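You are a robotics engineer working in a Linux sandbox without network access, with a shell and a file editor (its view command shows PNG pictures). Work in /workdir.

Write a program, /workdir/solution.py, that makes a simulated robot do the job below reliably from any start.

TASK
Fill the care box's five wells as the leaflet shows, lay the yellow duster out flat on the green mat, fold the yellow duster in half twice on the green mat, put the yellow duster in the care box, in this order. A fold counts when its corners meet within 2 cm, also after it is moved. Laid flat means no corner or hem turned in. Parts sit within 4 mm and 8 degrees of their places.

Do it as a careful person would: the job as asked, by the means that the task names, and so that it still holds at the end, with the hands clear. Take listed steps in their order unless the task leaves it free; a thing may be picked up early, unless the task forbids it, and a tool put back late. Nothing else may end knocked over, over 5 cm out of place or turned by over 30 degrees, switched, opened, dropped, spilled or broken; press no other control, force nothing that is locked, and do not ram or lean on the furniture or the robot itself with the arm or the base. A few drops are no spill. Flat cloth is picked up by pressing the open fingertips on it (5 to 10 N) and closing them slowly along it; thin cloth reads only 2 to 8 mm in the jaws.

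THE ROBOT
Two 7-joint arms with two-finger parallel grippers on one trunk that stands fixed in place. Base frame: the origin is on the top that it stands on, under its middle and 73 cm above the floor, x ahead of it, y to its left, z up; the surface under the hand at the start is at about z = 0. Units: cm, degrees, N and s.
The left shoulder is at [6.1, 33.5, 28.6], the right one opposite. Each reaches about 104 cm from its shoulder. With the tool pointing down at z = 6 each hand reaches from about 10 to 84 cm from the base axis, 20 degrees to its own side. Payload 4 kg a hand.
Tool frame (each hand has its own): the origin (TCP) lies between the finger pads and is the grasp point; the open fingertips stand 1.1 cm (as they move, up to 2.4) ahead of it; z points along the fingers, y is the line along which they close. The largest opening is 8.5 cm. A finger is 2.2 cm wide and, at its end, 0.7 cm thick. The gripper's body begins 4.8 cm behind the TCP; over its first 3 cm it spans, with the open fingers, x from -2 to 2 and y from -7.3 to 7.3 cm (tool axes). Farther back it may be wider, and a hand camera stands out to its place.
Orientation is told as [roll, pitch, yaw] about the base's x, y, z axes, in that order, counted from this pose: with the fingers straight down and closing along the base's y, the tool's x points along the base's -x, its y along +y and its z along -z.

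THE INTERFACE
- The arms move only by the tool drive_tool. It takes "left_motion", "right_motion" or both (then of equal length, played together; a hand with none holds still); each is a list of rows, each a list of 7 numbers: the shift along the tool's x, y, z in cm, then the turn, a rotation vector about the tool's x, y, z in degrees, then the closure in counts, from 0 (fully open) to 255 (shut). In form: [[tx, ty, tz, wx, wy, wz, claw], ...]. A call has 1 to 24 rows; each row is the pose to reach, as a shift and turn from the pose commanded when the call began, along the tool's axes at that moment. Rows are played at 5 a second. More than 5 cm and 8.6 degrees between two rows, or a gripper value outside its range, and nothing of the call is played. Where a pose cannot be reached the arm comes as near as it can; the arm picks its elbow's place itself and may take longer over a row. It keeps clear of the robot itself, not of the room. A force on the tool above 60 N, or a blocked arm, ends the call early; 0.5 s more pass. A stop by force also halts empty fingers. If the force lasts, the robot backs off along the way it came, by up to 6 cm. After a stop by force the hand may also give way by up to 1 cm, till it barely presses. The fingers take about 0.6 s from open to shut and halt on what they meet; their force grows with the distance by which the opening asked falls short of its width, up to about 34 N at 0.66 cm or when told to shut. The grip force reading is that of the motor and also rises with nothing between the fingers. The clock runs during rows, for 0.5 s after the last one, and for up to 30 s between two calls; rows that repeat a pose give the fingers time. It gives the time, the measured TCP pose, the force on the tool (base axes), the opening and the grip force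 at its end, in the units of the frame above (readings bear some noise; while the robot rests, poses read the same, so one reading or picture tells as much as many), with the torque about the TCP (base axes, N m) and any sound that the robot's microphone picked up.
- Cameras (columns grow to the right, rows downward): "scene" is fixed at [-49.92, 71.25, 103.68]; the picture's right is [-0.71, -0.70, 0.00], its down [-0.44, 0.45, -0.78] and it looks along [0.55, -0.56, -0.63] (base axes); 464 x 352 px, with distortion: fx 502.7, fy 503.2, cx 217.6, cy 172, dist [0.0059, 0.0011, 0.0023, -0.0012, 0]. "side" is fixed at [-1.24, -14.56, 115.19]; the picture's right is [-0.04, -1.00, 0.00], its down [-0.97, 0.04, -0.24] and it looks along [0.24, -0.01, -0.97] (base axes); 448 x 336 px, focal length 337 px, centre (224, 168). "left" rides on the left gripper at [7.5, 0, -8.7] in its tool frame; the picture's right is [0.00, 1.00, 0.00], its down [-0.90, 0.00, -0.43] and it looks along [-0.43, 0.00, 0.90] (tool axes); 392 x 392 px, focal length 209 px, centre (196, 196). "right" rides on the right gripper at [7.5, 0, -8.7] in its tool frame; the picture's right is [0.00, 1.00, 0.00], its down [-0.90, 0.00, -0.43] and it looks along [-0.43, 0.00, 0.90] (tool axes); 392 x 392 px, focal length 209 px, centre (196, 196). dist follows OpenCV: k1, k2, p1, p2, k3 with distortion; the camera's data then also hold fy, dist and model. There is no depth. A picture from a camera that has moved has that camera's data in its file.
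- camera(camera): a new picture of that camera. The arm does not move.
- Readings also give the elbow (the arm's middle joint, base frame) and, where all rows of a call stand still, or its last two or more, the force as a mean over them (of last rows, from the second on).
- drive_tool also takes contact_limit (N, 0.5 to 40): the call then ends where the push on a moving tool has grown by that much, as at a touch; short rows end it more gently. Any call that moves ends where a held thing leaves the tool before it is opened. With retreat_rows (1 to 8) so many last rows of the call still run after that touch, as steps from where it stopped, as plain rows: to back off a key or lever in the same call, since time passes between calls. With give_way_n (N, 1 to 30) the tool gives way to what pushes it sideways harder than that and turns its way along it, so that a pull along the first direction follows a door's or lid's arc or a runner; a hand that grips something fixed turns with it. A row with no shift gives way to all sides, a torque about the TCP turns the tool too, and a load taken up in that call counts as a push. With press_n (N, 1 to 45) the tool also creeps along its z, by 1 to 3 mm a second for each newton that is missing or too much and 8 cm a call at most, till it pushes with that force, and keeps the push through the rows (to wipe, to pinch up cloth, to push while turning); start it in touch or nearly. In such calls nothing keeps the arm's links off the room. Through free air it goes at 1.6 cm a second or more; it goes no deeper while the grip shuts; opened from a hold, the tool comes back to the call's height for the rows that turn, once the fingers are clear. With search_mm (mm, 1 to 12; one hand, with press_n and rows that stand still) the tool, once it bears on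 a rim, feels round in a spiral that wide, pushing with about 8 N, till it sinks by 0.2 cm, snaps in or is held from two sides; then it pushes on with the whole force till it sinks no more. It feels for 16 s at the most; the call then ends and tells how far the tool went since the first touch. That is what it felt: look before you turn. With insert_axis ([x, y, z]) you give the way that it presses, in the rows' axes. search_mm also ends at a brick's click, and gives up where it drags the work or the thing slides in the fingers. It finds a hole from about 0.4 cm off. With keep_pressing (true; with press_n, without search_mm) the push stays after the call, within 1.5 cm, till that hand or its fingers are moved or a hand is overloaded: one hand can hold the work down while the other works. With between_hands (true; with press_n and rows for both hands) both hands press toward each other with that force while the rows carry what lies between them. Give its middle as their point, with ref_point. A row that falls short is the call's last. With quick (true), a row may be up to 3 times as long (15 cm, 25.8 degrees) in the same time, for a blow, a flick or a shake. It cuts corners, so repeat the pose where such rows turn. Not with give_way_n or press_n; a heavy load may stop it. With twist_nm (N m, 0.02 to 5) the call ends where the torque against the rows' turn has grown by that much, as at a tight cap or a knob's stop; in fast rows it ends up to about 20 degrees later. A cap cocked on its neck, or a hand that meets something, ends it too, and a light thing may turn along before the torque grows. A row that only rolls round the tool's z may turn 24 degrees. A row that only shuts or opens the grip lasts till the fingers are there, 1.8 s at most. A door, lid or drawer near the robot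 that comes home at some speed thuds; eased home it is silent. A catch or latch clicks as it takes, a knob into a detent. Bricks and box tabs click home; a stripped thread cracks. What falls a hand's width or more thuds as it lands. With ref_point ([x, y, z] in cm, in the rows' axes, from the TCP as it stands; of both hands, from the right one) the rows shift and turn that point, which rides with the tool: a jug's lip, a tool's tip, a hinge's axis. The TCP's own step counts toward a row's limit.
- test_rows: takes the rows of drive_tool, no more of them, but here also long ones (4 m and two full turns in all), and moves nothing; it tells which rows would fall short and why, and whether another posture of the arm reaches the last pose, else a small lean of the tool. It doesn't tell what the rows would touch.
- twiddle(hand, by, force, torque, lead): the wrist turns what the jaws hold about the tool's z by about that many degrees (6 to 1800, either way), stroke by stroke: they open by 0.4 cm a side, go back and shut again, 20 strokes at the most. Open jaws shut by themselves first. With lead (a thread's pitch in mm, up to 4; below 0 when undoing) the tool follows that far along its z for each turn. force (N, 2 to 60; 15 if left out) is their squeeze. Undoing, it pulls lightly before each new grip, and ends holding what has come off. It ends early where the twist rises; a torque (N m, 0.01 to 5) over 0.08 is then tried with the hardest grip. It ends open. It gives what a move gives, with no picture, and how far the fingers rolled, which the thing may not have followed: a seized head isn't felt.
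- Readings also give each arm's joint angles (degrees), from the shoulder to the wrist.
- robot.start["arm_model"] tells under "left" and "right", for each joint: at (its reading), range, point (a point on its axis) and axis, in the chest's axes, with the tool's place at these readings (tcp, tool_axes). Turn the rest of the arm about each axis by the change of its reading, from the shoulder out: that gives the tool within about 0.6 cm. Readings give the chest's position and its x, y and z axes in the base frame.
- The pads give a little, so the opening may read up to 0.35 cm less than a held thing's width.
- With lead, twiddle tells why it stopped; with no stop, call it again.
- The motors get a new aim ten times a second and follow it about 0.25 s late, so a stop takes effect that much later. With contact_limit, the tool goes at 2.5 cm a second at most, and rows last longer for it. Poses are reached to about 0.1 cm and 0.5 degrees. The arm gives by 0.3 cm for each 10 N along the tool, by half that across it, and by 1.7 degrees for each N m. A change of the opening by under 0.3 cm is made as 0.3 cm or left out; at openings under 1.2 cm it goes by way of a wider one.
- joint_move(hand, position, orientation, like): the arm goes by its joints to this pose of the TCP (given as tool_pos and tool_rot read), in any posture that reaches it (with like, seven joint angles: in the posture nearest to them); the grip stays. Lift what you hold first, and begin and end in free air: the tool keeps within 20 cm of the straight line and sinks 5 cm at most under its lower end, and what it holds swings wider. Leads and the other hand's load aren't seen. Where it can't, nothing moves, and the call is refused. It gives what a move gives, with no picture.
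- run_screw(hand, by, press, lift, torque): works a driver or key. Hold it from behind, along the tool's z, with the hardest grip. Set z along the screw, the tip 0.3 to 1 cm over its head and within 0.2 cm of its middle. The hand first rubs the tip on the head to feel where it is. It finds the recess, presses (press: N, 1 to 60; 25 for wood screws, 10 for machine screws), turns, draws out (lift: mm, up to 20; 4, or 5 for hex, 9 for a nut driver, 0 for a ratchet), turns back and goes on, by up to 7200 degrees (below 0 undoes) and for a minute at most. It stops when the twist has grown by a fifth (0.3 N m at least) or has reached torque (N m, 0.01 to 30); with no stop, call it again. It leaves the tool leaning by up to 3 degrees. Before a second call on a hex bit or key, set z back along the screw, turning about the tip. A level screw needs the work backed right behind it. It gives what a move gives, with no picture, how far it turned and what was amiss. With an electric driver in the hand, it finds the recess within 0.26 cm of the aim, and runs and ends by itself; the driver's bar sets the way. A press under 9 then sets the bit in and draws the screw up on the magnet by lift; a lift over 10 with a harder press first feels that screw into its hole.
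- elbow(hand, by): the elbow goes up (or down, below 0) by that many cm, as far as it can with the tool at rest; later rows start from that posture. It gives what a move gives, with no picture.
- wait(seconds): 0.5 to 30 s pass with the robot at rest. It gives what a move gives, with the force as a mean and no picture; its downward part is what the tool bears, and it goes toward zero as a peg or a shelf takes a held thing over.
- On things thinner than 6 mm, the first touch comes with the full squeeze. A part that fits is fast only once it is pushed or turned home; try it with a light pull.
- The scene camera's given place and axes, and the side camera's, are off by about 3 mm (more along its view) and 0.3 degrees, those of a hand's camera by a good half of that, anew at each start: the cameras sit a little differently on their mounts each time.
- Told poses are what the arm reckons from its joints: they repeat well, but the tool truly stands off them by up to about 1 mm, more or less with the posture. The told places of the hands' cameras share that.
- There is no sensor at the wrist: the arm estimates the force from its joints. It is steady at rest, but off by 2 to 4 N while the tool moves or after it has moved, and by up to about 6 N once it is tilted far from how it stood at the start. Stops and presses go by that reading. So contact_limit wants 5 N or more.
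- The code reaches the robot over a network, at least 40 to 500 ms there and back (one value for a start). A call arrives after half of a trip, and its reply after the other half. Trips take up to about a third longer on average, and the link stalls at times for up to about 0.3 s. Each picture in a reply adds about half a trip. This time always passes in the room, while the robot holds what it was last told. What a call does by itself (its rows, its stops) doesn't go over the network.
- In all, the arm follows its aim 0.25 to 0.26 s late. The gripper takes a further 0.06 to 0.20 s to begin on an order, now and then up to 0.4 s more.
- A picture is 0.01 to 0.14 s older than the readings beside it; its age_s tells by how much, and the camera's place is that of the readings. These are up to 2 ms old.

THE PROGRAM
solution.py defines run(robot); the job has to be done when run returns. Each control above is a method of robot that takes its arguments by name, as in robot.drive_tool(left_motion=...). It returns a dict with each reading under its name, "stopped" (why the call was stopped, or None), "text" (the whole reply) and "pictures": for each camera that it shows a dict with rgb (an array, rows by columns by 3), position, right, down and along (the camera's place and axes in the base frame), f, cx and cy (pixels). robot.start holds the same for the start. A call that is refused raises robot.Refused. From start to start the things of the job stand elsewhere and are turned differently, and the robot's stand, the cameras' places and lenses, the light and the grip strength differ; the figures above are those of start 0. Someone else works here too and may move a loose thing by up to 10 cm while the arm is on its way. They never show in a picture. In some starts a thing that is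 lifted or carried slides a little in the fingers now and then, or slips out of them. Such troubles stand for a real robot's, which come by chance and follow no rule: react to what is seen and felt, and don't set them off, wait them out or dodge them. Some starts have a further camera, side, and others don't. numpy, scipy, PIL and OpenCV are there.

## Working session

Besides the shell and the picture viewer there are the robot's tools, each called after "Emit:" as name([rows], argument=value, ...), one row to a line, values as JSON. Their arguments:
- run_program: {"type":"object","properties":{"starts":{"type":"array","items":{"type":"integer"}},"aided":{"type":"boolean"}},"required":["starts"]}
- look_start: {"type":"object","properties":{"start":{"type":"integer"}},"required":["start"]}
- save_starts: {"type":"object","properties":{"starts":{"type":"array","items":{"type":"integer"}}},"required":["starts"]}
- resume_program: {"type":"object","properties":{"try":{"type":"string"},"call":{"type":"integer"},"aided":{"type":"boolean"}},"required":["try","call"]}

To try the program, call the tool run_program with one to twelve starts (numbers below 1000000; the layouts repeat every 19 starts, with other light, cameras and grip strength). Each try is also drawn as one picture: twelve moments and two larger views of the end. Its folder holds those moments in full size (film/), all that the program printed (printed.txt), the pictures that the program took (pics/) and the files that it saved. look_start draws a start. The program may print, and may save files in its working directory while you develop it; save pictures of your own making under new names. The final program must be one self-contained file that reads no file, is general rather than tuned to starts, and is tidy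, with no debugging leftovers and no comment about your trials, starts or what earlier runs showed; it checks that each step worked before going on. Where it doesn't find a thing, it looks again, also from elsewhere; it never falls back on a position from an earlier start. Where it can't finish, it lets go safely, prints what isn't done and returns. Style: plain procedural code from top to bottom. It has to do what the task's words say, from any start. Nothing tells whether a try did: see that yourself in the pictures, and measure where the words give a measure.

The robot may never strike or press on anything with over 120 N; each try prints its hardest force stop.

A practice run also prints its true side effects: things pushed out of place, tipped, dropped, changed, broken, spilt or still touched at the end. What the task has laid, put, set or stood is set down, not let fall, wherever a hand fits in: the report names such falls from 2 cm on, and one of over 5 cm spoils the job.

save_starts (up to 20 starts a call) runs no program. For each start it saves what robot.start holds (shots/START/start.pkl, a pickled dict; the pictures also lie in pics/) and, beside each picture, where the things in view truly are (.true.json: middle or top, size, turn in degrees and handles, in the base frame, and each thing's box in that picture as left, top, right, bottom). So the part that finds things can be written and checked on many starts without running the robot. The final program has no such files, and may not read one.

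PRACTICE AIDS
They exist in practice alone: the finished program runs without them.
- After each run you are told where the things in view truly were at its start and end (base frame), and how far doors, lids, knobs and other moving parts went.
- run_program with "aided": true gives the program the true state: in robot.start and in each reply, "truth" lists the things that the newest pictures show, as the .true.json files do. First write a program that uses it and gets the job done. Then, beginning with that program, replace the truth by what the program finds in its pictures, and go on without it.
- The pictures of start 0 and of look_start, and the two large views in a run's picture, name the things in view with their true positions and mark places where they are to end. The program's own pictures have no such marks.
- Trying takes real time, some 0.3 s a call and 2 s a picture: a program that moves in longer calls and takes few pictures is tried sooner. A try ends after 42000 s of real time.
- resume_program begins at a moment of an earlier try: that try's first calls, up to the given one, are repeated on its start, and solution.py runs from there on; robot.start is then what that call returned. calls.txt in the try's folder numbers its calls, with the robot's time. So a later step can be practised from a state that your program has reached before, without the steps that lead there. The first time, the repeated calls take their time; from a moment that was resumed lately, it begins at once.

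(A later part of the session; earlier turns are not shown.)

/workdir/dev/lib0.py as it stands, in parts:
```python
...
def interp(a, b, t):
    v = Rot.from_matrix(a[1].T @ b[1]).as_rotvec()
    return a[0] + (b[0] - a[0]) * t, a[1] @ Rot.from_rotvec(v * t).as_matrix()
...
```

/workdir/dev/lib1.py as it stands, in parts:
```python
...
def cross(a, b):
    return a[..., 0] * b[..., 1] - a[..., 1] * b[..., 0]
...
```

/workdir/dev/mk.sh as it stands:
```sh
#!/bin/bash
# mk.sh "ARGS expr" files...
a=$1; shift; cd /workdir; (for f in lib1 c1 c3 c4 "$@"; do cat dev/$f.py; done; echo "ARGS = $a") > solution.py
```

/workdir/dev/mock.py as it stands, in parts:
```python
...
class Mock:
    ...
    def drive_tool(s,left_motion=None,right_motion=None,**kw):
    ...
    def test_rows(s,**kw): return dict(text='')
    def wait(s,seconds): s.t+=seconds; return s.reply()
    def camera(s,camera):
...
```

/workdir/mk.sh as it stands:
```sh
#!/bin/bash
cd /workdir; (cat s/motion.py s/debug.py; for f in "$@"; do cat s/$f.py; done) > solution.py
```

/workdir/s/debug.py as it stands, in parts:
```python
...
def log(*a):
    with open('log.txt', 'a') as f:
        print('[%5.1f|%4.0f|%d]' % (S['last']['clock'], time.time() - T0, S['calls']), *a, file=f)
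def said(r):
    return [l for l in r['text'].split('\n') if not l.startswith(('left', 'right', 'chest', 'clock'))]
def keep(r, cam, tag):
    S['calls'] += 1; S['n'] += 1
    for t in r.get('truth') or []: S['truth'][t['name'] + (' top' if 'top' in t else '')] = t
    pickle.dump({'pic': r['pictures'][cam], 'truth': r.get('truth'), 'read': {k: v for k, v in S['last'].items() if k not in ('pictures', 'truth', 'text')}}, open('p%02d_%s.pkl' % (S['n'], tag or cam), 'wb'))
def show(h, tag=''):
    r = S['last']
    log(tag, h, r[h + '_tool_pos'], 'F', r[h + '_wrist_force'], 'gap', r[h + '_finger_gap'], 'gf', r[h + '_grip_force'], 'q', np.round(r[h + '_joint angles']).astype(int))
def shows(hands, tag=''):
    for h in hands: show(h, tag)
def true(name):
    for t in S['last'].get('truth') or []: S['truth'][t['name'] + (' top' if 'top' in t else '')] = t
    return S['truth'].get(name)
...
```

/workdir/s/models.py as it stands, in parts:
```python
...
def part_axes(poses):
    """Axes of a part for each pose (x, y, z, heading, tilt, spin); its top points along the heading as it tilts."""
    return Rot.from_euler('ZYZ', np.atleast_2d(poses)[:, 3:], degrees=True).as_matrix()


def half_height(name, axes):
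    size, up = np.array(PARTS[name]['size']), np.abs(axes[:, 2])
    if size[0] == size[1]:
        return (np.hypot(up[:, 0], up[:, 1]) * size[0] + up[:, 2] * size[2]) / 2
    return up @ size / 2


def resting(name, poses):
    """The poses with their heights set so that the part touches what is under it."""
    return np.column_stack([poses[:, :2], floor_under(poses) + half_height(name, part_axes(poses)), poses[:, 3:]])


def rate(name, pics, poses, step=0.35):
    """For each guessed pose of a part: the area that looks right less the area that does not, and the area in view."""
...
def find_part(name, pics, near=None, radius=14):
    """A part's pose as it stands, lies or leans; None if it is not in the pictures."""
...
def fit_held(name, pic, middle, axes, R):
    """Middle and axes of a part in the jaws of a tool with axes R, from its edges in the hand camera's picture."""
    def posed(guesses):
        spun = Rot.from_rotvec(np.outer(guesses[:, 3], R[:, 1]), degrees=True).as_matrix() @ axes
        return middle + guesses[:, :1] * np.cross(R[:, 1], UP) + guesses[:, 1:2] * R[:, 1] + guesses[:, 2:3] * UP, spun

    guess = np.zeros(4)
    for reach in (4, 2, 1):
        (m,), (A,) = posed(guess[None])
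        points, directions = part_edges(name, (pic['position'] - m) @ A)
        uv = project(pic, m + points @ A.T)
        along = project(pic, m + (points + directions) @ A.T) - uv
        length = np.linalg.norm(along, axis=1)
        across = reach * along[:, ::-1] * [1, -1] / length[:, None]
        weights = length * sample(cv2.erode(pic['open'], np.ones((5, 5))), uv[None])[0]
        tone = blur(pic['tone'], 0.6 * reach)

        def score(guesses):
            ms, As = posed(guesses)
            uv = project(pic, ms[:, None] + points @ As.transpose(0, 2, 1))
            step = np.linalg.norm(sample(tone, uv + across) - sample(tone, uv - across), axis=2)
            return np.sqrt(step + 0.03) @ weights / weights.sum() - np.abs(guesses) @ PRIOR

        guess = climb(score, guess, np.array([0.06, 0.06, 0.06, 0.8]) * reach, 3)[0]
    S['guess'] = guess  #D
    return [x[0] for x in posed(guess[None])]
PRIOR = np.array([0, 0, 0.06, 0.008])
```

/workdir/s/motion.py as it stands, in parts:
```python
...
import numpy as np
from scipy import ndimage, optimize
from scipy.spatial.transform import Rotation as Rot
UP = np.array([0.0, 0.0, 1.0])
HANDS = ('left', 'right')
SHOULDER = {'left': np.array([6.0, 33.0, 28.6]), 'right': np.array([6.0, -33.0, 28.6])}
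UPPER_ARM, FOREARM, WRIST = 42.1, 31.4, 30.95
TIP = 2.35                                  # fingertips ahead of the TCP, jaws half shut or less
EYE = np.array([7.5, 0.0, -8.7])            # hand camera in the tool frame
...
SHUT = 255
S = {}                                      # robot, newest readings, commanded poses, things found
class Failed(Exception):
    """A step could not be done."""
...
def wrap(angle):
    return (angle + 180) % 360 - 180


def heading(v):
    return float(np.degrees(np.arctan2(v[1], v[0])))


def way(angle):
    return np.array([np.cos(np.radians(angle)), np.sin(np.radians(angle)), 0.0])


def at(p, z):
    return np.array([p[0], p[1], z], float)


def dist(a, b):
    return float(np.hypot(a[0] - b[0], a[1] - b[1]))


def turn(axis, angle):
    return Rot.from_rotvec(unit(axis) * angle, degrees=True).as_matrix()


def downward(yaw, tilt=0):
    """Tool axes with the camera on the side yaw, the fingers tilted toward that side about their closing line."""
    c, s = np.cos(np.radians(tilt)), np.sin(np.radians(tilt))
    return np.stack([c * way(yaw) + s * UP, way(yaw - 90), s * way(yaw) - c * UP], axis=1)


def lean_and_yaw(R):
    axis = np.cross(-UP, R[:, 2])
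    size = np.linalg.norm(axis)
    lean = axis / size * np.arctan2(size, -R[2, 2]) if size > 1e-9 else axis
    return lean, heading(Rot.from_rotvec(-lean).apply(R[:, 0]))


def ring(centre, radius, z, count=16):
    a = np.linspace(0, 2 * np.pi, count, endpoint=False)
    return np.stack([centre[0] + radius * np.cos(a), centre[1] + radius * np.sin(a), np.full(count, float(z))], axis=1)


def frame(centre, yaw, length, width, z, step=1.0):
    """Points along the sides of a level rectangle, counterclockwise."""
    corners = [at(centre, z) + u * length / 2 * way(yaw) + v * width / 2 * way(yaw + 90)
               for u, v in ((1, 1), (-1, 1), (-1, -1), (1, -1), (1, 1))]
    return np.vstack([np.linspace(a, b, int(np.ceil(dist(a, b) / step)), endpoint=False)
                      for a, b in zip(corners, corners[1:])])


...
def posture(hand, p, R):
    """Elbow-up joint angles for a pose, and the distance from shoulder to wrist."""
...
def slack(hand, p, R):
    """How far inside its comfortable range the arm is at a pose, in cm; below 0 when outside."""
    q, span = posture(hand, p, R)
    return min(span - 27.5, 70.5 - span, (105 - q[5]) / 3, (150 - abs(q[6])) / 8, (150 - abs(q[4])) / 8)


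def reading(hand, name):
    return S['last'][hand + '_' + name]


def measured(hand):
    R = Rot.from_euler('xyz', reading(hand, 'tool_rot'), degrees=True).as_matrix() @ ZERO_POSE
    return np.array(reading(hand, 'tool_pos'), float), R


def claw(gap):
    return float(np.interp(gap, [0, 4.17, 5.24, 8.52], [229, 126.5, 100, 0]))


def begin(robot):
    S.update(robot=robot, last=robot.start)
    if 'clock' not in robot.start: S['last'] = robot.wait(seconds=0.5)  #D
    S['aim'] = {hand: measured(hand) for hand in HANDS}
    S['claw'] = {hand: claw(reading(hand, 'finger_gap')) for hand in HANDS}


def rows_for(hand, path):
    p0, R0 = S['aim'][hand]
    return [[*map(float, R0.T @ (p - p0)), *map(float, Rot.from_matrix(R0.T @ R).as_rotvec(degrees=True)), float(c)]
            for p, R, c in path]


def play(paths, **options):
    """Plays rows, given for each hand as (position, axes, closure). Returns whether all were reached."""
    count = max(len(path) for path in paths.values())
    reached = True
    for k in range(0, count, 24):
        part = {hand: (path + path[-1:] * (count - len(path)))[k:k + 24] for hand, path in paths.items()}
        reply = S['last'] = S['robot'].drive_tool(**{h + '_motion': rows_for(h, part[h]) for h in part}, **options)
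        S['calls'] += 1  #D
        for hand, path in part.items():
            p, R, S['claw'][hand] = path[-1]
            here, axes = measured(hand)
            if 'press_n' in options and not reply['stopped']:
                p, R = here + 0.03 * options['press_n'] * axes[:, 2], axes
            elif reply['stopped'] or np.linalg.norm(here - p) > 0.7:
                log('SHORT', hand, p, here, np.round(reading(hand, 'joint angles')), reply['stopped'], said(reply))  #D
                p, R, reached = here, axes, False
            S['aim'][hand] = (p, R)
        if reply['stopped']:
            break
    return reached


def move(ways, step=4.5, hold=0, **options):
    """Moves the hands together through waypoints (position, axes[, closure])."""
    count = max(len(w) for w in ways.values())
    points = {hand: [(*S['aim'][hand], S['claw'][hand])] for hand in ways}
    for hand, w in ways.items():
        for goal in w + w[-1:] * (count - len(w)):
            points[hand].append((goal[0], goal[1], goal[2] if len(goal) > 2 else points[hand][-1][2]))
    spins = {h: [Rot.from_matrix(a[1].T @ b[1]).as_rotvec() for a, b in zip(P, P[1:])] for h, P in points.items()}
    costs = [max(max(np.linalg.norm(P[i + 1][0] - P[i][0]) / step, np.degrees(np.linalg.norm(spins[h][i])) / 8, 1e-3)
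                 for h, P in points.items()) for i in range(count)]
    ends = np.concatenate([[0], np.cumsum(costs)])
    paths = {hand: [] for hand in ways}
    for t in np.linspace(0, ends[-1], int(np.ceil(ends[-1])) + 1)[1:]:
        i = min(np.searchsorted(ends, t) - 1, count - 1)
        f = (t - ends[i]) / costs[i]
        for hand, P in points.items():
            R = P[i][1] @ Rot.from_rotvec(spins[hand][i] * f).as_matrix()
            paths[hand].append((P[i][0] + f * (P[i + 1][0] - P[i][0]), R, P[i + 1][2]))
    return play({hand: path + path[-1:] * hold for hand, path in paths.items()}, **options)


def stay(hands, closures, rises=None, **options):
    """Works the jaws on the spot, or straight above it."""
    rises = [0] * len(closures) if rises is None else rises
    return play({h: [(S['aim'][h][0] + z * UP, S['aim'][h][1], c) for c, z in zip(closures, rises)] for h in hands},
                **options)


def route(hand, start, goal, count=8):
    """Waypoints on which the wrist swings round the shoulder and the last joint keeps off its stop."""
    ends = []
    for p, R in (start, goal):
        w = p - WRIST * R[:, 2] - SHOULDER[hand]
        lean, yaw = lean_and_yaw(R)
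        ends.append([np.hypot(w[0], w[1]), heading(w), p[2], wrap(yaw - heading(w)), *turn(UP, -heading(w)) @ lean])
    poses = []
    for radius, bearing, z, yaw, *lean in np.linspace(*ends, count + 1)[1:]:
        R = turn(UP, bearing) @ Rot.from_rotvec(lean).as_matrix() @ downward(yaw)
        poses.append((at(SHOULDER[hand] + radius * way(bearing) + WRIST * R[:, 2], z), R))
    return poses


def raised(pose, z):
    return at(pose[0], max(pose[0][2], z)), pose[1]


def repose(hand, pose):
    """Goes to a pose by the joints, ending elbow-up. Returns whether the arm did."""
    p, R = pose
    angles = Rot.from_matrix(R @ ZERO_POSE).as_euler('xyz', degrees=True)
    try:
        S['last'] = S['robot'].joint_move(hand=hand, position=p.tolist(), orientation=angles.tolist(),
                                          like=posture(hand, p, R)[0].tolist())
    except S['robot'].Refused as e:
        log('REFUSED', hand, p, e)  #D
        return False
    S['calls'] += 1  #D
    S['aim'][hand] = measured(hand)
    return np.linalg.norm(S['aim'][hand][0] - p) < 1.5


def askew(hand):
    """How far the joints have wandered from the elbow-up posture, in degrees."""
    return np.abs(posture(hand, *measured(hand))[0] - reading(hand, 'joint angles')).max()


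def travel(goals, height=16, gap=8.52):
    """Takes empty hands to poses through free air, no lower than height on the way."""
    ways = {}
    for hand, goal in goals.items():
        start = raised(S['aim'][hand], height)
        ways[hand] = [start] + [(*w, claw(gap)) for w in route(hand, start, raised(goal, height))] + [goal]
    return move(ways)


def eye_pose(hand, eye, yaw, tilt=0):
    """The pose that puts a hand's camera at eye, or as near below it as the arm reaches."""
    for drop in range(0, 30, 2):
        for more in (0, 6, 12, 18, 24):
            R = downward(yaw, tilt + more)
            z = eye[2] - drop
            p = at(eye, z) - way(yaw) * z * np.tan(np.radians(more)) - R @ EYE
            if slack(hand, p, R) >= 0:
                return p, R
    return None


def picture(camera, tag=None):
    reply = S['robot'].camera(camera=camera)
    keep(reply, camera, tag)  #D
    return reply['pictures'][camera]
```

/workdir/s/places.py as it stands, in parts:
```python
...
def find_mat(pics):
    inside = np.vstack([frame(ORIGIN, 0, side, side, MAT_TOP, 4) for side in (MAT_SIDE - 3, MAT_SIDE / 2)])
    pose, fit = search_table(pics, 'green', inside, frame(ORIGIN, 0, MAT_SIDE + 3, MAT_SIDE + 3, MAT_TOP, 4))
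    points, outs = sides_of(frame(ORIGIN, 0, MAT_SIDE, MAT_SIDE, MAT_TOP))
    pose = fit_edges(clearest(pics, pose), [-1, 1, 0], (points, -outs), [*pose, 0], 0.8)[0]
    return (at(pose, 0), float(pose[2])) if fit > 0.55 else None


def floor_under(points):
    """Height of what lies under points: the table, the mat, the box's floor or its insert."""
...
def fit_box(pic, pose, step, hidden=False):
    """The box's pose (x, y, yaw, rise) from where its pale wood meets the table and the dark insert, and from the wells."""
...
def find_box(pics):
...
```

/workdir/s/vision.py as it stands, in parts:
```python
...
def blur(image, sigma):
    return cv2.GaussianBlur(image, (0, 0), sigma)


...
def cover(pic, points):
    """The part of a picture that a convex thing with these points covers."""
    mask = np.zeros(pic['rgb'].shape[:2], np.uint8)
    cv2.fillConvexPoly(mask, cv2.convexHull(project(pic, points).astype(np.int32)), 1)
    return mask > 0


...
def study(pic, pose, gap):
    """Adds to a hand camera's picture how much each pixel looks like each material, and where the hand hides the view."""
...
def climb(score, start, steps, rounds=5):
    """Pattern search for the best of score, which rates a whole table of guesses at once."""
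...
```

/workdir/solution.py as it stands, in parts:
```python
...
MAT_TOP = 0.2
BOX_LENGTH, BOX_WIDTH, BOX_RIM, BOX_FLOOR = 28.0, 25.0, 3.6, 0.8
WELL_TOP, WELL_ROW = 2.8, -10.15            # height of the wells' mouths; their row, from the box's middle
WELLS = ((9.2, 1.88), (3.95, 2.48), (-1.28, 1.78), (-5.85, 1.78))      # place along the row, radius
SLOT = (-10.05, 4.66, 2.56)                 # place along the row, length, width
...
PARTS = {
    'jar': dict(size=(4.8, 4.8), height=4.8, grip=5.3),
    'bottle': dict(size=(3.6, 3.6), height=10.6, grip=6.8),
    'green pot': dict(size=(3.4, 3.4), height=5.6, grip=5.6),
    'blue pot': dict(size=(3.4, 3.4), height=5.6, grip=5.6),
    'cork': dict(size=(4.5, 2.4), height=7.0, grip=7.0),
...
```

```bash
cd /workdir; python3 - <<'E'
s=open('s/models.py').read()
s=s.replace("tone = blur(pic['tone'], 0.6 * reach)","tone = blur(plain, 0.6 * reach)")
s=s.replace("    guess = np.zeros(4)\n","    plain = cv2.morphologyEx(pic['tone'], cv2.MORPH_CLOSE, np.ones((9, 9))) if name == 'cork' else pic['tone']\n    guess = np.zeros(4)\n")
s=s.replace("PRIOR = np.array([0, 0, 0.06, 0.008])","PRIOR = np.array([0, 0, 0.1, 0.015])")
open('s/models.py','w').write(s)

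s=open('s/motion.py').read()
a=s.index("def play("); b=s.index("def move(")
s=s[:a]+'''def play(paths, **options):
    """Plays rows, given for each hand as (position, axes, closure). Returns whether all were reached."""
    count = max(len(path) for path in paths.values())
    for k in range(0, count, 24):
        part = {hand: (path + path[-1:] * (count - len(path)))[k:k + 24] for hand, path in paths.items()}
        reply = S['last'] = S['robot'].drive_tool(**{h + '_motion': rows_for(h, part[h]) for h in part}, **options)
        S['calls'] += 1  #D
        short = bool(reply['stopped']) or 'short' in reply['text']
        if short: log('SHORT', [(h, part[h][-1][0], measured(h)[0]) for h in part], said(reply))  #D
        for hand, path in part.items():
            p, R, S['claw'][hand] = path[-1]
            here, axes = measured(hand)
            if 'press_n' in options and not reply['stopped']:
                p, R = here + 0.03 * options['press_n'] * axes[:, 2], axes
            elif short:
                p, R = here, axes
            elif np.linalg.norm(here - p) > 1: log('LAG', hand, p, here, said(reply))  #D
            S['aim'][hand] = (p, R)
        if short:
            return False
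    return True


'''+s[b:]
a=s.index("def route("); b=s.index("def raised(")
s=s[:a]+'''def settle(hand, pose, step=2.5):
    """Brings a hand to rest at a pose, as exactly as its readings tell."""
    for _ in range(3):
        move({hand: [pose]}, step=step, hold=2)
        S['aim'][hand] = measured(hand)
        if np.linalg.norm(S['aim'][hand][0] - pose[0]) < 0.06:
            break


def reachable(hand, poses):
    S['calls'] += 1  #D
    try:
        text = S['robot'].test_rows(**{hand + '_motion': rows_for(hand, [(*pose[:2], 0) for pose in poses])})['text']
    except S['robot'].Refused as e:
        log('TEST REFUSED', e)  #D
        return False
    if 'short' in text: log('TEST', text[:260])  #D
    return 'short' not in text


def route(hand, start, goal, bow=0, count=8):
    """Waypoints on which the wrist swings round the shoulder and the last joint keeps off its stop, bowed sideways."""
    ends = []
    for p, R in (start, goal):
        w = p - WRIST * R[:, 2] - SHOULDER[hand]
        lean, yaw = lean_and_yaw(R)
        ends.append([np.hypot(w[0], w[1]), heading(w), p[2], wrap(yaw - heading(w)), *turn(UP, -heading(w)) @ lean])
    poses = []
    for k, (radius, bearing, z, yaw, *lean) in enumerate(np.linspace(*ends, count + 1)[1:], 1):
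        R = turn(UP, bearing) @ Rot.from_rotvec(lean).as_matrix() @ downward(yaw)
        aside = bow * np.sin(np.pi * k / count) * way(heading(goal[0] - start[0]) + 90)
        poses.append((at(SHOULDER[hand] + radius * way(bearing) + WRIST * R[:, 2] + aside, z), R))
    return poses


'''+s[b:]
s=s.replace("""    S['aim'][hand] = measured(hand)
    return np.linalg.norm(S['aim'][hand][0] - p) < 1.5""","""    S['last'] = S['robot'].wait(seconds=0.5)
    S['calls'] += 1  #D
    S['aim'][hand] = measured(hand)
    return np.linalg.norm(S['aim'][hand][0] - p) < 1.5""")
a=s.index("def travel("); b=s.index("def eye_pose(")
s=s[:a]+'''def free_way(hand, goal, height=16):
    """Waypoints to a pose through free air, no lower than height on the way; None if the arm has no such way."""
    start = raised(S['aim'][hand], height)
    for bow in (0, 12, -12, 24, -24):
        path = route(hand, start, raised(goal, height), bow)
        if max(p[0] for p, R in path) < max(start[0][0], goal[0][0], S['box'][0][0]) + 2:
            if reachable(hand, [start] + path + [goal]):
                return [start] + path + [goal]
    return None


def travel(hand, goal, height=16):
    """Takes an empty hand to a pose, opening it on the way. Returns whether it got there."""
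    path = free_way(hand, goal, height)
    if path and move({hand: path[:1] + [(*pose, 0) for pose in path[1:]]}):
        return True
    move({hand: [raised(S['aim'][hand], 26)]})
    stay([hand], [0])
    return repose(hand, raised(goal, 26)) and move({hand: [goal]})


def park(hand):
    """Takes a hand out of the other one's way, and brings its arm back to the elbow-up posture."""
    p, yaw = ([36, 52, 30], 25) if hand == 'left' else ([24, -70, 32], -60)
    pose = np.array(p, float), downward(yaw)
    if np.linalg.norm(S['aim'][hand][0] - p) > 3:
        travel(hand, pose)
    if askew(hand) > 60:
        show(hand, 'ASKEW')  #D
        repose(hand, pose)


def other(hand):
    return HANDS[hand == 'left']


'''+s[b:]
a=s.index("def picture(")
s=s[:a]+'''def picture(hand, tag=None):
    reply = S['robot'].camera(camera=hand)
    keep(reply, hand, tag)  #D
    return study(reply['pictures'][hand], measured(hand), reading(hand, 'finger_gap'))


'''
open('s/motion.py','w').write(s)
s=open('s/debug.py').read()
s=s.replace("if not l.startswith(('left', 'right', 'chest', 'clock'))]","if not l.startswith(('left_', 'right_', 'chest', 'clock', 'truth'))]")
open('s/debug.py','w').write(s)
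E
grep -h -A12 -m1 "short" runs/020_start13/log.txt | cut -c1-400 | head -20; grep -h SHORT runs/020_start*/log.txt | cut -c1-330 | head -20; head -30 runs/020_start13/calls.txt | cut -c1-200
```

```text
[131.3| 408|50] TEST ['stopped', 'text', 'truth', 'pictures'] left hand would fall short: row 3, 4, 5, 6, 7, 8, 9 (row 3: the arm would meet the other arm; short by 1.1 cm and 7.0 degrees; another posture of the arm reaches the last pose)
[134.9| 414|51] SHORT left [  0.1 -23.7  10.1] [ 17.24 -21.96  15.58] [ 76.  41. -11.  76.  16.  63.   8.] None []
[134.9| 415|52] over left [17.24, -21.96, 15.58] F [0.9, 1.1, -1.7] gap 8.53 gf 0.0 q [ 76  41 -11  76  16  63   8]
[136.6| 418|53] SHORT left [  0.1  -23.7    5.83] [ 17.28 -21.95  15.56] [ 76.  41. -11.  76.  16.  63.   8.] None []
[138.2| 423|54] gripped left [17.28, -21.95, 15.56] F [1.0, 1.2, -1.5] gap 0.0 gf 28.8 q [ 76  41 -11  76  16  63   8]
[138.2| 423|54] {'name': 'blue touch-up pot', 'centre': [0.1, -23.7, 2.8], 'size': [3.4, 3.4, 5.6], 'yaw': 130.0, 'tilt': 0, 'foot_top_z': [0.0, 5.6]}
[139.2| 427|55] SHORT left [  7.16 -24.45  20.83] [ 17.28 -21.95  15.56] [ 76.  41. -11.  76.  16.  63.   8.] None []
[ 41.9| 101|16] SHORT left [  5.4  -23.9   13.72] [ 20.26 -26.97  14.1 ] [ 65.  46. -27.  76.  29.  55.  41.] None []
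[ 82.0| 224|32] SHORT left [  6.6  -23.9    7.04] [  5.98 -23.59   6.83] [  73.   41.  -16.  111.  -39.    2. -118.] None []
[ 86.5| 240|34] SHORT left [ 26.14 -16.67  19.04] [ 12.68 -22.53  18.95] [  84.   29.    4.   93.   -8.   42. -104.] stopped in row 10 (left hand): the held thing left the tool; the commanded pose is now the measured one ['heard: thud', 'stopped in row 10 (left hand): the held thing left the tool; the commanded pose is now the m
[119.4| 365|46] SHORT left [ 30.04 -24.87  16.61] [ 30.03 -24.55  15.96] [ 61.  51. -15.  56.  12.  74. -14.] None []
[131.6| 396|53] SHORT right [ 22.1  -33.1    5.24] [ 22.22 -33.     5.92] [  8.  35.  12. 132.  -7.  44.  10.] None []
[132.8| 399|54] SHORT right [ 30.85 -29.35   9.14] [ 22.13 -33.1   11.87] [ 10.  25.  13. 129.  -5.  57.   7.] stopped in row 3 (right hand): the held thing left the tool; the commanded pose is now the measured one ['stopped in row 3 (right hand): the held thing left the tool; the commanded pose is now the measured one']
[168.7| 512|67] SHORT left [ 31.1  -34.07  20.18] [ 31.01 -34.05  19.44] [ 60.  49. -14.  56.   4.  57.  21.] None []
[194.4| 588|77] SHORT left [ 30.78 -13.45  10.3 ] [ 30.86 -13.04   9.71] [ 49.  44. -21.  86.  18.  55.  14.] None []
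[ 79.8| 238|37] SHORT left [25.85  0.7  10.1 ] [25.93  0.95  7.28] [ 44.  32. -20. 117.  19.  34.  -2.] stopped in row 4 (left hand): it sank and bears again, or is held from two sides; the commanded pose is now the measured one ['the left tool went since the first touch: [-0.16, 0.24, -2.2]', 'stopped in row 4 (left hand): it s
[126.6| 395|57] SHORT right [ 25.85 -14.35   9.06] [16.95  2.   19.16] [ 63.  22.  -9. 104.  -1.  63. -27.] stopped in row 10 (right hand): the held thing left the tool; the commanded pose is now the measured one ['heard: thud', 'stopped in row 10 (right hand): the held thing left the tool; the commanded pose is now the measured
[135.1| 416|62] SHORT left [  7.8 -17.2  11.5] [  7.63 -16.81  10.88] [ 82.  39. -10.  91.   8.  52. -95.] None []
[113.8| 344|40] SHORT left [ 17.3 -11.8  10.1] [ 17.04 -11.38   9.6 ] [ 59.  38. -26. 100.  21.  48.  55.] None []
[128.8| 395|47] SHORT left [ 25.64 -19.67   8.9 ] [ 25.33 -19.54   6.38] [ 70.  48.   0.  80.   1.  53. -26.] stopped in row 4 (left hand): it sank and bears again, or is held from two sides; the commanded pose is now the measured one ['the left tool went since the first touch: [-0.42, 0.19, -2.21]', 'stopped in row 4 (left hand
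[134.9| 414|51] SHORT left [  0.1 -23.7  10.1] [ 17.24 -21.96  15.58] [ 76.  41. -11.  76.  16.  63.   8.] None []
[136.6| 418|53] SHORT left [  0.1  -23.7    5.83] [ 17.28 -21.95  15.56] [ 76.  41. -11.  76.  16.  63.   8.] None []
[139.2| 427|55] SHORT left [  7.16 -24.45  20.83] [ 17.28 -21.95  15.56] [ 76.  41. -11.  76.  16.  63.   8.] None []
[ 43.4| 110|25] SHORT right [30.78 -9.45  8.6 ] [30.93 -9.3   6.2 ] [ 44.  29.   1. 125.  -1.  26. -27.] stopped in row 4 (right hand): it sank and bears again, or is held from two sides; the commanded pose is now the measured one ['the right tool went since the first touch: [0.14, -0.04, -2.17]', 'stopped in row 4 (right hand):
[ 83.6| 263|44] SHORT right [ 30.85 -14.78   8.9 ] [16.92  9.78 18.78] [ 66.  26. -14.  97.   7.  58. -11.] stopped in row 6 (right hand): the held thing left the tool; the commanded pose is now the measured one ['heard: thud', 'stopped in row 6 (right hand): the held thing left the tool; the commanded pose is now the measured o
[ 97.0| 302|53] SHORT left [ 30.85 -19.35   8.9 ] [ 23.39 -26.13  11.55] [ 67.  52. -14.  62.  12.  67.   0.] stopped in row 5 (left hand): the held thing left the tool; the commanded pose is now the measured one ['stopped in row 5 (left hand): the held thing left the tool; the commanded pose is now the measured one']
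[126.5| 400|65] SHORT right [ 30.95 -23.61  10.46] [ 31.06 -23.1    7.79] [ 21.  26.   5. 128.  -8.  36. -10.] stopped in row 4 (right hand): it sank and bears again, or is held from two sides; the commanded pose is now the measured one ['the right tool went since the first touch: [0.04, 0.46, -2.22]', 'stopped in row 4 (right h
1 1.6 s drive_tool
2 1.8 s camera
3 2.1 s camera
4 4.4 s drive_tool
5 4.6 s camera
6 6.8 s drive_tool
7 17.6 s joint_move
8 17.7 s camera
9 28.1 s joint_move
10 28.3 s camera
11 28.6 s camera
12 28.8 s camera
13 32.4 s drive_tool
14 32.5 s camera
15 32.9 s test_rows
16 36.3 s drive_tool
17 36.5 s camera
18 37.6 s drive_tool
19 40.0 s drive_tool
20 45.5 s drive_tool
21 45.7 s camera
22 46.6 s drive_tool
23 65.5 s drive_tool
24 67.9 s drive_tool
25 68.1 s camera
26 72.5 s drive_tool
27 72.7 s test_rows
28 74.3 s drive_tool
29 74.5 s camera
30 76.0 s drive_tool
```

```bash
cd /workdir; cat > s/parts.py <<'E'
# ---------------------------------------------------------------- planning a part's move

def body(name, middle, axes):
    return middle + SKINS[name, 0.8][0] @ axes.T


def obstacles(but=None):
    """Points on what a hand must keep off: the robot's feet and mast, the box, the leaflet and the other parts."""
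    points = [ring(ORIGIN, 4.8, z) for z in (2, 5)] + [frame([-2.5, 0], 0, 17.5, 5, z) for z in (8, 11)]
    points += [ring([-0.3 * z, 0], 2.5, 10 + z, 8) for z in range(0, 50, 3)]
    points += [ring(s, 6.0, z, 24) for s in SHOULDER.values() for z in range(2, 36, 2)]
    centre, yaw = S['box']
    points += [frame(centre, yaw, BOX_LENGTH - d, BOX_WIDTH - d, BOX_RIM, 0.5) for d in (0, 2 * BOX_WALL)]
    points += [frame(centre + WELL_ROW * way(yaw), yaw, INSERT_WIDTH, BOX_WIDTH - 2, WELL_TOP)]
    points += [in_box([[15 + 0.35 * z, y, z] for y in range(-27, 17, 3)]) for z in range(3, 28, 3)]
    points += [body(name, pose[:3], part_axes(pose)[0])[::2] for name, pose in S['parts'].items() if name != but]
    return np.vstack(points)


def in_box(points):
    centre, yaw = S['box']
    return centre + np.asarray(points, float) @ turn(UP, yaw).T


def well_mouth(index):
    return in_box([WELL_ROW, (*WELLS, SLOT)[index][0], WELL_TOP])


def clearance(p, R, gap, points):
    """Least distance from the points and the table to the fingers, the gripper, its camera and the wrist."""
    q = (points[np.linalg.norm(points - p + 12 * R[:, 2], axis=1) < 24] - p) @ R
    q[:, 1] = np.abs(q[:, 1])
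    tip = np.interp(gap, [4, 8.5], [TIP, 1.1])
    boxes = np.array([[-1.1, gap / 2, tip - 3.8, 1.1, gap / 2 + 0.75, tip],
                      [-1.4, gap / 2, -4.8, 1.4, gap / 2 + 2.6, tip - 3.4],
                      [-2, 0, -9, 2, 7.3, -4.8], [-4.2, 0, -WRIST, 4.2, 4.6, -7.8], [0, 0, -14, 10.5, 3, -7.2]])
    outside = np.maximum(boxes[:, None, :3] - q, q - boxes[:, None, 3:])
    apart = np.linalg.norm(np.maximum(outside, 0), axis=2) + np.minimum(outside.max(axis=2), 0)
    above_table = p[2] + np.minimum(boxes[2:, :3] * R[2], boxes[2:, 3:] * R[2]).sum(axis=1).min() - 0.6
    return float(np.min(apart - [[0], [0.2], [0.5], [1], [1]], initial=min(5, above_table)))


def hand_cost(hand, p, R, gap, points, need):
    """What speaks against going straight down to a pose; infinite if the hand cannot."""
    reach = min(slack(hand, p + z * UP, R) for z in (0, 12))
    room = min(clearance(p + z * UP, R, gap, points) for z in (0, 3, 9)) if reach >= 0 else -1
    if room < need:
        return np.inf
    wrist = p - WRIST * R[:, 2]
    crossing = max(0, 32 - dist(wrist, SHOULDER[other(hand)]))
    return 4 * max(0, 3 - reach) + 15 * max(0, need + 1 - room) + 0.04 * abs(posture(hand, p, R)[0][6]) + 2 * crossing


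def stands(name, pose):
    up = part_axes(pose)[0, 2, 2]
    return (abs(up) if name == 'cork' else up) > 0.97


def grips(name, pose, tilt):
    """Tool poses that grip a part as it stands or lies, each with the width that the jaws span."""
    size, A = PARTS[name]['size'], part_axes(pose)[0]
    if name == 'cork':
        lines = [(heading(A[:, k]) + s, size[k]) for k in (0, 1) for s in (90, -90) if abs(A[2, k]) < 0.5]
    else:
        lines = [(pose[3] + a, size[0]) for a in range(0, 360, 15 if abs(A[2, 2]) > 0.97 else 180)]
    below = 1.15 * np.cos(np.radians(tilt)) + 1.1 * abs(np.sin(np.radians(tilt)))
    if abs(A[2, 2]) > 0.97:
        pad = pose[:3] + (PARTS[name]['bare'] + below - size[2] / 2) * UP
    else:
        pad = pose[:3] + (name != 'cork') * 0.5 * A[:, 2]
        pad[2] = max(pad[2] - 0.2, floor_under(pad[None])[0] + 0.35 + below)
    return [(pad - (TIP - 1.15) * downward(yaw, tilt)[:, 2], downward(yaw, tilt), width) for yaw, width in lines]


def best_put(hand, name, hold, goal, points):
    """The cheapest (cost, pose) in which a hand sets a held part down: in a well, or standing or lying on the mat."""
    offset, relative, width = hold
    upright = np.degrees(np.arctan2(relative[0, 2], -relative[2, 2]))
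    upright = wrap(2 * upright) / 2 if name == 'cork' else upright
    spot = at(S['mat'][0], MAT_TOP) - turn(UP, S['mat'][1]) @ [6, 12, 0]
    foot = at(well_mouth(goal), BOX_WALL) if isinstance(goal, int) else spot
    best = (np.inf, None)
    for tilt in (wrap(upright + 90), wrap(upright - 90)) if goal == 'lie' else (upright,):
        for yaw in range(0, 360, 15) if abs(tilt) < 61 else ():
            R = downward(S['box'][1] + yaw, tilt)
            A = R @ relative
            askance = abs(A[:, 0] @ way(S['box'][1] + 90)) * (name == 'cork')
            if isinstance(goal, int) and askance > 0.1:
                continue
            cost = 0.5 * abs(tilt) + 0.3 * max(0, -tilt) + 6 * askance
            if goal == 'lie':
                toward = A[:, 2] @ way(heading(spot - SHOULDER['right']) - 90)
                cost += 60 * (1 - (abs(toward) if name == 'cork' else toward))
            p = foot + half_height(name, A[None])[0] * UP - R @ offset
            if cost < best[0]:
                best = min(best, (cost + hand_cost(hand, p, R, width + 0.9, points, 0.1), (p, R)), key=lambda b: b[0])
    return best


def plan_moves(name, index):
    """Ways to bring a part into its well, or a step nearer to that by way of the mat; the best first."""
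    pose, points = S['parts'][name], obstacles(name)
    A = part_axes(pose)[0]
    goals = {index: 0, 'stand': 30} if stands(name, pose) else {'stand': 0, 'lie': 60}
    plans = []
    for tilt in (0, 10, -10, 20, -20, 30, -30, 40, -40, 50, -50, 60):
        if len(plans) > 5 and stands(name, pose) and 0.5 * abs(tilt) > sorted(p['cost'] for p in plans)[2]:
            break
        for hand in HANDS:
            takes = [(hand_cost(hand, p, R, width + 2.2, points, 0.3), p, R, width) for p, R, width in grips(name, pose, tilt)]
            for cost, p, R, width in sorted(takes, key=lambda t: t[0])[:3 if name == 'cork' else 2]:
                hold = ((pose[:3] - p) @ R, R.T @ A, width)
                for goal, detour in goals.items() if cost < np.inf else ():
                    more, put = best_put(hand, name, hold, goal, points)
                    if more < np.inf:
                        plans.append(dict(cost=cost + more + detour + 0.2 * abs(tilt), hand=hand, tilt=tilt,
                                          take=(p, R), put=put, hold=hold, goal=goal))
                        if more < 20 and cost < 20:
                            break
    return sorted(plans, key=lambda plan: plan['cost'])


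def carry_way(name, plan, lead):
    """Waypoints for the loaded hand, as low as is clear of everything; lead is the arm's way to the part."""
    hand, (offset, relative, width) = plan['hand'], plan['hold']
    points = obstacles(name)
    tree, load = spatial.cKDTree(points), body(name, offset, relative)[::3]
    choices = sorted(((rise, bow) for rise in np.arange(2.5, 15, 1.25) for bow in (0, 6, -6, 12, -12, 20, -20)),
                     key=lambda c: c[0] + 0.2 * abs(c[1]))
    refusals = 0
    for rise, bow in choices:
        z = max(plan['take'][0][2], plan['put'][0][2]) + rise
        ends = raised(plan['take'], z), raised(plan['put'], z)
        for p, R in route(hand, *ends, bow, 24)[::-1]:
            carried = p + load @ R.T
            if (carried[:, 2].min() < 1.5 or tree.query(carried, distance_upper_bound=1.3)[0].min() < 1.3
                    or slack(hand, p, R) < -1 or clearance(p, R, width, points) < 0.8):
                break
        else:
            path = [ends[0]] + route(hand, *ends, bow)
            if reachable(hand, lead + path + [plan['put']]):
                return path
            refusals += 1
            if refusals == 4:
                break
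    return None


def choose_move(name, index):
    """The best plan for a part that the arm can follow all the way, with the other hand parked."""
    failures = {hand: 0 for hand in HANDS}
    for plan in plan_moves(name, index):
        hand = plan['hand']
        if failures[hand] < 4:
            park(other(hand))
            lead = free_way(hand, plan['take'])
            plan['way'] = lead and carry_way(name, plan, lead)
            log('PLAN', name, hand, plan['goal'], 'cost %.0f tilt %d w %.1f' % (plan['cost'], plan['tilt'], plan['hold'][2]), plan['take'][0], round(lean_and_yaw(plan['take'][1])[1]), round(lean_and_yaw(plan['put'][1])[1]), plan['way'] and plan['way'][4][0])  #D
            if plan['way']:
                return plan
            failures[hand] += 1
    raise Failed(f'no hand can take the {name} where it is')


# ---------------------------------------------------------------- looking round

def view(hand, eye, yaw=0):
    """A picture from a hand's camera at about eye, or None if the arm does not get there."""
    pose = eye_pose(hand, eye, yaw)
    if pose is None:
        return None
    if dist(S['aim'][other(hand)][0], pose[0]) < 36:
        park(other(hand))
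    return picture(hand, 'view') if travel(hand, pose) else None


def views_of(place, height):
    """Pictures of a place from several sides, one at a time."""
    for side, yaw in ((0, 0), (12, 30), (-12, -30), (0, -70), (0, 70)):
        eye = np.array([max(place[0] + 8, 24), place[1] + side, height])
        for hand in sorted(HANDS, key=lambda h: abs(dist(eye, SHOULDER[h]) - 45)):
            pic = view(hand, eye, yaw)
            if pic:
                yield pic
                break


def search_part(name, place):
    """Looks for a part round a place, then all over the table, and notes where it and the loose ones near it are."""
    box = S['box'][0]
    for centre, height in ((place, 32), (box - [22, 0, 0], 44), (box - [22, -30, 0], 44), (box - [8, 24, 0], 44)):
        pics = []
        for pic in views_of(centre, height):
            pics.append(pic)
            pose = find_part(name, pics) if len(pics) > 1 else None
            if pose is not None:
                S['parts'][name] = pose
                told(name)  #D
                for near in set(S['parts']) - S['seated'] - {name}:
                    pose = find_part(near, pics, S['parts'][near], 9)
                    S['parts'][near] = S['parts'][near] if pose is None else pose
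                return
            if len(pics) == 3:
                break
    raise Failed(f'the {name} is nowhere to be seen')


def first_look():
    """Finds the mat and the box. Returns the pictures."""
    pics = []
    for x, shift in ((36, 0), (30, 14), (42, -14)):
        move({h: [(np.array([x, measured(h)[0][1] + shift, 40.0]), S['aim'][h][1])] for h in HANDS}, hold=1)
        pics += [picture(hand, 'first') for hand in HANDS]
        S['mat'], S['box'] = find_mat(pics), find_box(pics)
        if S['mat'] and S['box']:
            return pics
    raise Failed('the mat or the box is nowhere to be seen')


def read_leaflet():
    """The well for each part, in the order of work. The sizes tell all but the two pots, whose order the leaflet shows."""
    for eye in ([2, -14, 28], [-2, -10, 30], [0, -18, 30]):
        R = downward(S['box'][1] + 180, -15)
        move({'right': [(in_box(eye) - R @ EYE, R)]}, hold=1)
        pic = picture('right', 'leaflet')
        sheet = cover(pic, in_box([[15 + 0.35 * z, y, z] for y in (-25, 0) for z in (1, 25)])) * pic['open']
        red, blue = (pic['tone'][..., k] - pic['tone'][..., 1] for k in (0, 2))
        spots = [blur(sheet * shade.astype(np.float32), 4) for shade in ((red < -0.2) & (blue < 0.03), (red < -0.1) & (blue > 0.2))]
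        (_, green, _, at_green), (_, slate, _, at_blue) = (cv2.minMaxLoc(spot) for spot in spots)
        apart = np.subtract(at_green, at_blue)
        log('leaflet', green, slate, at_green, at_blue)  #D
        if min(green, slate) > 0.2 and 2 * abs(apart[1]) < abs(apart[0]) < 60:
            pots = ('green pot', 'blue pot')[::1 if apart[0] * (pic['right'] @ way(S['box'][1] + 90)) > 0 else -1]
            return {'jar': 1, 'bottle': 0, pots[0]: 2, pots[1]: 3, 'cork': 4}
    raise Failed('the leaflet cannot be read')


def survey(pics):
    """Brings both arms to their working posture and finds the parts."""
    move({'right': [(at(S['aim']['right'][0] - [10, 0, 0], 38), downward(180))]})
    for hand, y in (('right', -25), ('left', 15)):
        pose = eye_pose(hand, np.array([31, y, 46]), 0)
        if not repose(hand, pose):
            park(other(hand))
            repose(hand, pose)
        pics.append(picture(hand, 'survey'))
    poses = {name: find_part(name, pics) for name in PARTS}
    S['parts'], S['seated'] = {name: pose for name, pose in poses.items() if pose is not None}, set()
    for name in S['parts']: told(name)  #D
    for name in set(PARTS) - set(S['parts']):
        search_part(name, in_box([-22, -8, 0]))


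# ---------------------------------------------------------------- filling the wells

def take_part(name, plan):
    """Checks from close by that the part is where planned, and grips it. Returns whether the hand holds it."""
    hand, (p, R), width = plan['hand'], plan['take'], plan['hold'][2]
    was = S['parts'][name]
    travel(hand, raised(plan['take'], was[2] + half_height(name, part_axes(was))[0] + 5))
    stay([hand], [0])
    pic = picture(hand, 'over_' + name[:3])
    pose = find_part(name, [pic], was, 13)
    if pose is None or abs(wrap(pose[4] - was[4])) > 35:
        log('NOT THERE', name, was, pose)  #D
        search_part(name, was)
        return False
    if was[4] % 90:
        pose = climb(lambda guesses: rate(name, [pic], guesses)[0], was, [0.4, 0.4, 0, 5, 0, 0], 3)[0]
    S['parts'][name] = pose
    told(name)  #D
    p, R, spanned = min(grips(name, pose, plan['tilt']), key=lambda grip: np.linalg.norm(grip[1] - R))
    if dist(pose, was) > 0.9 or spanned != width or np.linalg.norm(R - plan['take'][1]) > 0.35:
        log('MOVED', name, was, pose)  #D
        return False
    plan['hold'] = ((pose[:3] - p) @ R, R.T @ part_axes(pose)[0], width)
    settle(hand, (at(p, S['aim'][hand][0][2]), R, claw(width + 2.2)))
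    if move({hand: [(p, R)]}, step=0.5, contact_limit=10):
        stay([hand], [claw(width + 0.8), SHUT, SHUT])
        show(hand, 'gripped')  #D
        if abs(reading(hand, 'finger_gap') - width) < 0.5:
            return True
    let_go(hand, width + 2.2)
    return False


def let_go(hand, gap):
    stay([hand], [claw(gap)] * 6, [0, 0, 1.5, 4, 7, 10])


def holds_part(hand, width):
    return reading(hand, 'finger_gap') > width - 0.7


def set_on_mat(name, plan):
    hand, (p, R), (offset, relative, width) = plan['hand'], plan['put'], plan['hold']
    move({hand: [(p + 1.5 * UP, R)]}, step=2.5, hold=1)
    move({hand: [(p - 0.8 * UP, R)]}, step=0.25, contact_limit=6)
    show(hand, 'staged')  #D
    let_go(hand, width + 1.6)
    A = R @ relative
    tilt = 90 * round(np.degrees(np.arccos(np.clip(A[2, 2], -1, 1))) / 90)
    if tilt == 90:
        angles = [heading(A[:, 2]), 90, 90 * (name == 'cork' and abs(A[2, 1]) > 0.7)]
    else:
        angles = [heading(A[:, 0]) * (name == 'cork'), 0, 0]
    S['parts'][name] = resting(name, np.array([[*(p + R @ offset), *angles]]))[0]


def aim_at_well(name, plan):
    """The pose that sets the held part's foot in its well's mouth, from one picture of both; None if the box has gone."""
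    hand, (offset, relative, width) = plan['hand'], plan['hold']
    p, R = measured(hand)
    pic = picture(hand, 'held_' + name[:3])
    hidden = cover(pic, p + 1.15 * body(name, offset, relative) @ R.T)
    for seated in S['seated']:
        pose = S['parts'][seated]
        hidden |= cover(pic, pose[:3] + 1.1 * body(seated, ORIGIN, part_axes(pose)[0]))
    box, contrast = fit_box(pic, [*S['box'][0][:2], S['box'][1]], 0.5, hidden)
    log('box', box, 'contrast %.2f' % contrast, (true('care box') or {}).get('centre'))  #D
    if contrast < 0.35:
        return None
    S['box'] = at(box, 0), float(box[2])
    middle, A = fit_held(name, pic, p + R @ offset + box[3] * UP, R @ relative, R)
    axis = A[:, 2] * np.sign(A[2, 2])
    foot = (middle - axis * PARTS[name]['size'][2] / 2 - p) @ R
    log('held', S['guess'])  #D
    if axis[2] < np.cos(np.radians(2.5)):
        R = turn(np.cross(axis, UP), np.degrees(np.arccos(axis[2]))) @ R
    if name == 'cork':
        R = turn(UP, wrap(2 * (box[2] - heading(A[:, 0]))) / 2) @ R
    return well_mouth(plan['goal']) + box[3] * UP - R @ foot, R


def insert(name, plan):
    """Lowers a held part into its well, feeling round for the mouth if it meets the rim. Returns whether it is in."""
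    hand, (p, R), width = plan['hand'], plan['put'], plan['hold'][2]
    depth = WELL_TOP - BOX_WALL
    probes = np.vstack([ring(ORIGIN, radius, 0, count) for radius, count in ((0, 1), (0.15, 6), (0.29, 12))])
    for height, tries in ((4, 7), (2.5, 7), (5, 19)):
        settle(hand, (p + (depth + height) * UP, R))
        target = holds_part(hand, width) and aim_at_well(name, plan)
        if not target:
            return False
        mouth, R = target
        p = mouth - depth * UP
        for probe in probes[:tries] @ turn(UP, lean_and_yaw(R)[1]).T:
            settle(hand, (mouth + probe + 0.8 * UP, R), step=1.5)
            t = true(NAMES[name]); log('probe', probe, t and np.array(t['centre']) - true('care box')['centre'] - [WELL_ROW, (*WELLS, SLOT)[plan['goal']][0], 0])  #D
            move({hand: [(p + probe - 0.5 * UP, R)]}, step=0.25, contact_limit=6)
            sunk = mouth[2] - measured(hand)[0][2]
            log('sunk %.2f' % sunk, reading(hand, 'wrist_force'))  #D
            if not holds_part(hand, width):
                return False
            if sunk > 1.2:
                return True
            stay([hand], [SHUT], [0.6])
    return False


def move_part(name, index):
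    """One grip's worth of bringing a part to its well."""
    plan = choose_move(name, index)
    hand, width = plan['hand'], plan['hold'][2]
    if not take_part(name, plan):
        return
    lift = raised(S['aim'][hand], plan['way'][0][0][2])
    move({hand: [lift] + plan['way'][1:]}, step=2.5)
    if holds_part(hand, width) and plan['goal'] == index and insert(name, plan):
        let_go(hand, width + 0.9)
        S['parts'][name] = np.array([*at(well_mouth(index), BOX_WALL + PARTS[name]['size'][2] / 2), S['box'][1], 0, 0])
        S['seated'].add(name)
    elif not holds_part(hand, width):
        log('LOST', name)  #D
        place = measured(hand)[0]
        let_go(hand, 8.5)
        search_part(name, place)
    elif plan['goal'] == index:
        put_back(name, plan)
    else:
        set_on_mat(name, plan)


def put_back(name, plan):
    """Stands a part that would not go in on the mat, and finds the box anew."""
    hand = plan['hand']
    plan['take'], plan['put'] = S['aim'][hand], best_put(hand, name, plan['hold'], 'stand', obstacles(name))[1]
    move({hand: [raised(plan['take'], 20)] + route(hand, raised(plan['take'], 20), raised(plan['put'], 20))}, step=2.5)
    set_on_mat(name, plan)
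    for pic in views_of(S['box'][0] - [8, 0, 0], 44):
        box = find_box([pic])
        if box:
            S['box'] = box
            return
    raise Failed('the box is nowhere to be seen')


def unseated(wells):
    """The parts that no picture shows standing in their wells."""
    doubtful = set(wells)
    for count, pic in enumerate(views_of(in_box([WELL_ROW + 4, 0, 0]), 32)):
        box = fit_box(pic, [*S['box'][0][:2], S['box'][1]], 0.7)[0]
        S['box'] = at(box, 0), float(box[2])
        for name in list(doubtful):
            seat = np.array([*at(well_mouth(wells[name]), BOX_WALL + PARTS[name]['size'][2] / 2), box[2], 0, 0])
            pose, gain = climb(lambda guesses: rate(name, [pic], guesses)[0], seat, [0.3, 0.3, 0, 0, 0, 0], 2)
            log('seat', name, pose[:2] - seat[:2], gain / rate(name, [pic], pose[None])[1])  #D
            if dist(pose, seat) < 0.6 and gain > 0.2 * rate(name, [pic], pose[None])[1][0] > 0:
                doubtful.remove(name)
        if not doubtful or count == 2:
            break
    return doubtful


def fill_wells():
    pics = first_look()
    wells = read_leaflet()
    survey(pics)
    for _ in range(2):
        for name, index in wells.items():
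            for _ in range(12):
                if name not in S['seated']:
                    move_part(name, index)
            if name not in S['seated']:
                raise Failed(f'the {name} does not go into its well')
        S['seated'] -= unseated(wells)
        if len(S['seated']) == len(wells):
            return
        for name in set(wells) - S['seated']:
            search_part(name, S['parts'][name])
    raise Failed('a part does not stay in its well')


E
cat >> s/debug.py <<'E'
NAMES = {'jar': 'beeswax jar', 'bottle': 'oak oil bottle', 'green pot': 'green touch-up pot', 'blue pot': 'blue touch-up pot', 'cork': 'cork block'}
def told(name):
    t = true(NAMES[name])
    log('found', name, S['parts'][name], t and (t['centre'], t['yaw'], t['tilt']), np.round(S['fit'][:2], 2))


E
sed -i 's/from scipy import ndimage, optimize/from scipy import ndimage, spatial/' s/motion.py
cat > s/x2.py <<'E'
def run(robot):
    begin(robot)
    try:
        fill_wells()
        log('DONE')
    except Failed as e:
        log('FAILED', e); print('FAILED', e)
E
./mk.sh vision places models parts x2; python3 -m py_compile solution.py; python3 -m pyflakes solution.py 2>/dev/null | head
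```

```text
(no output)
```

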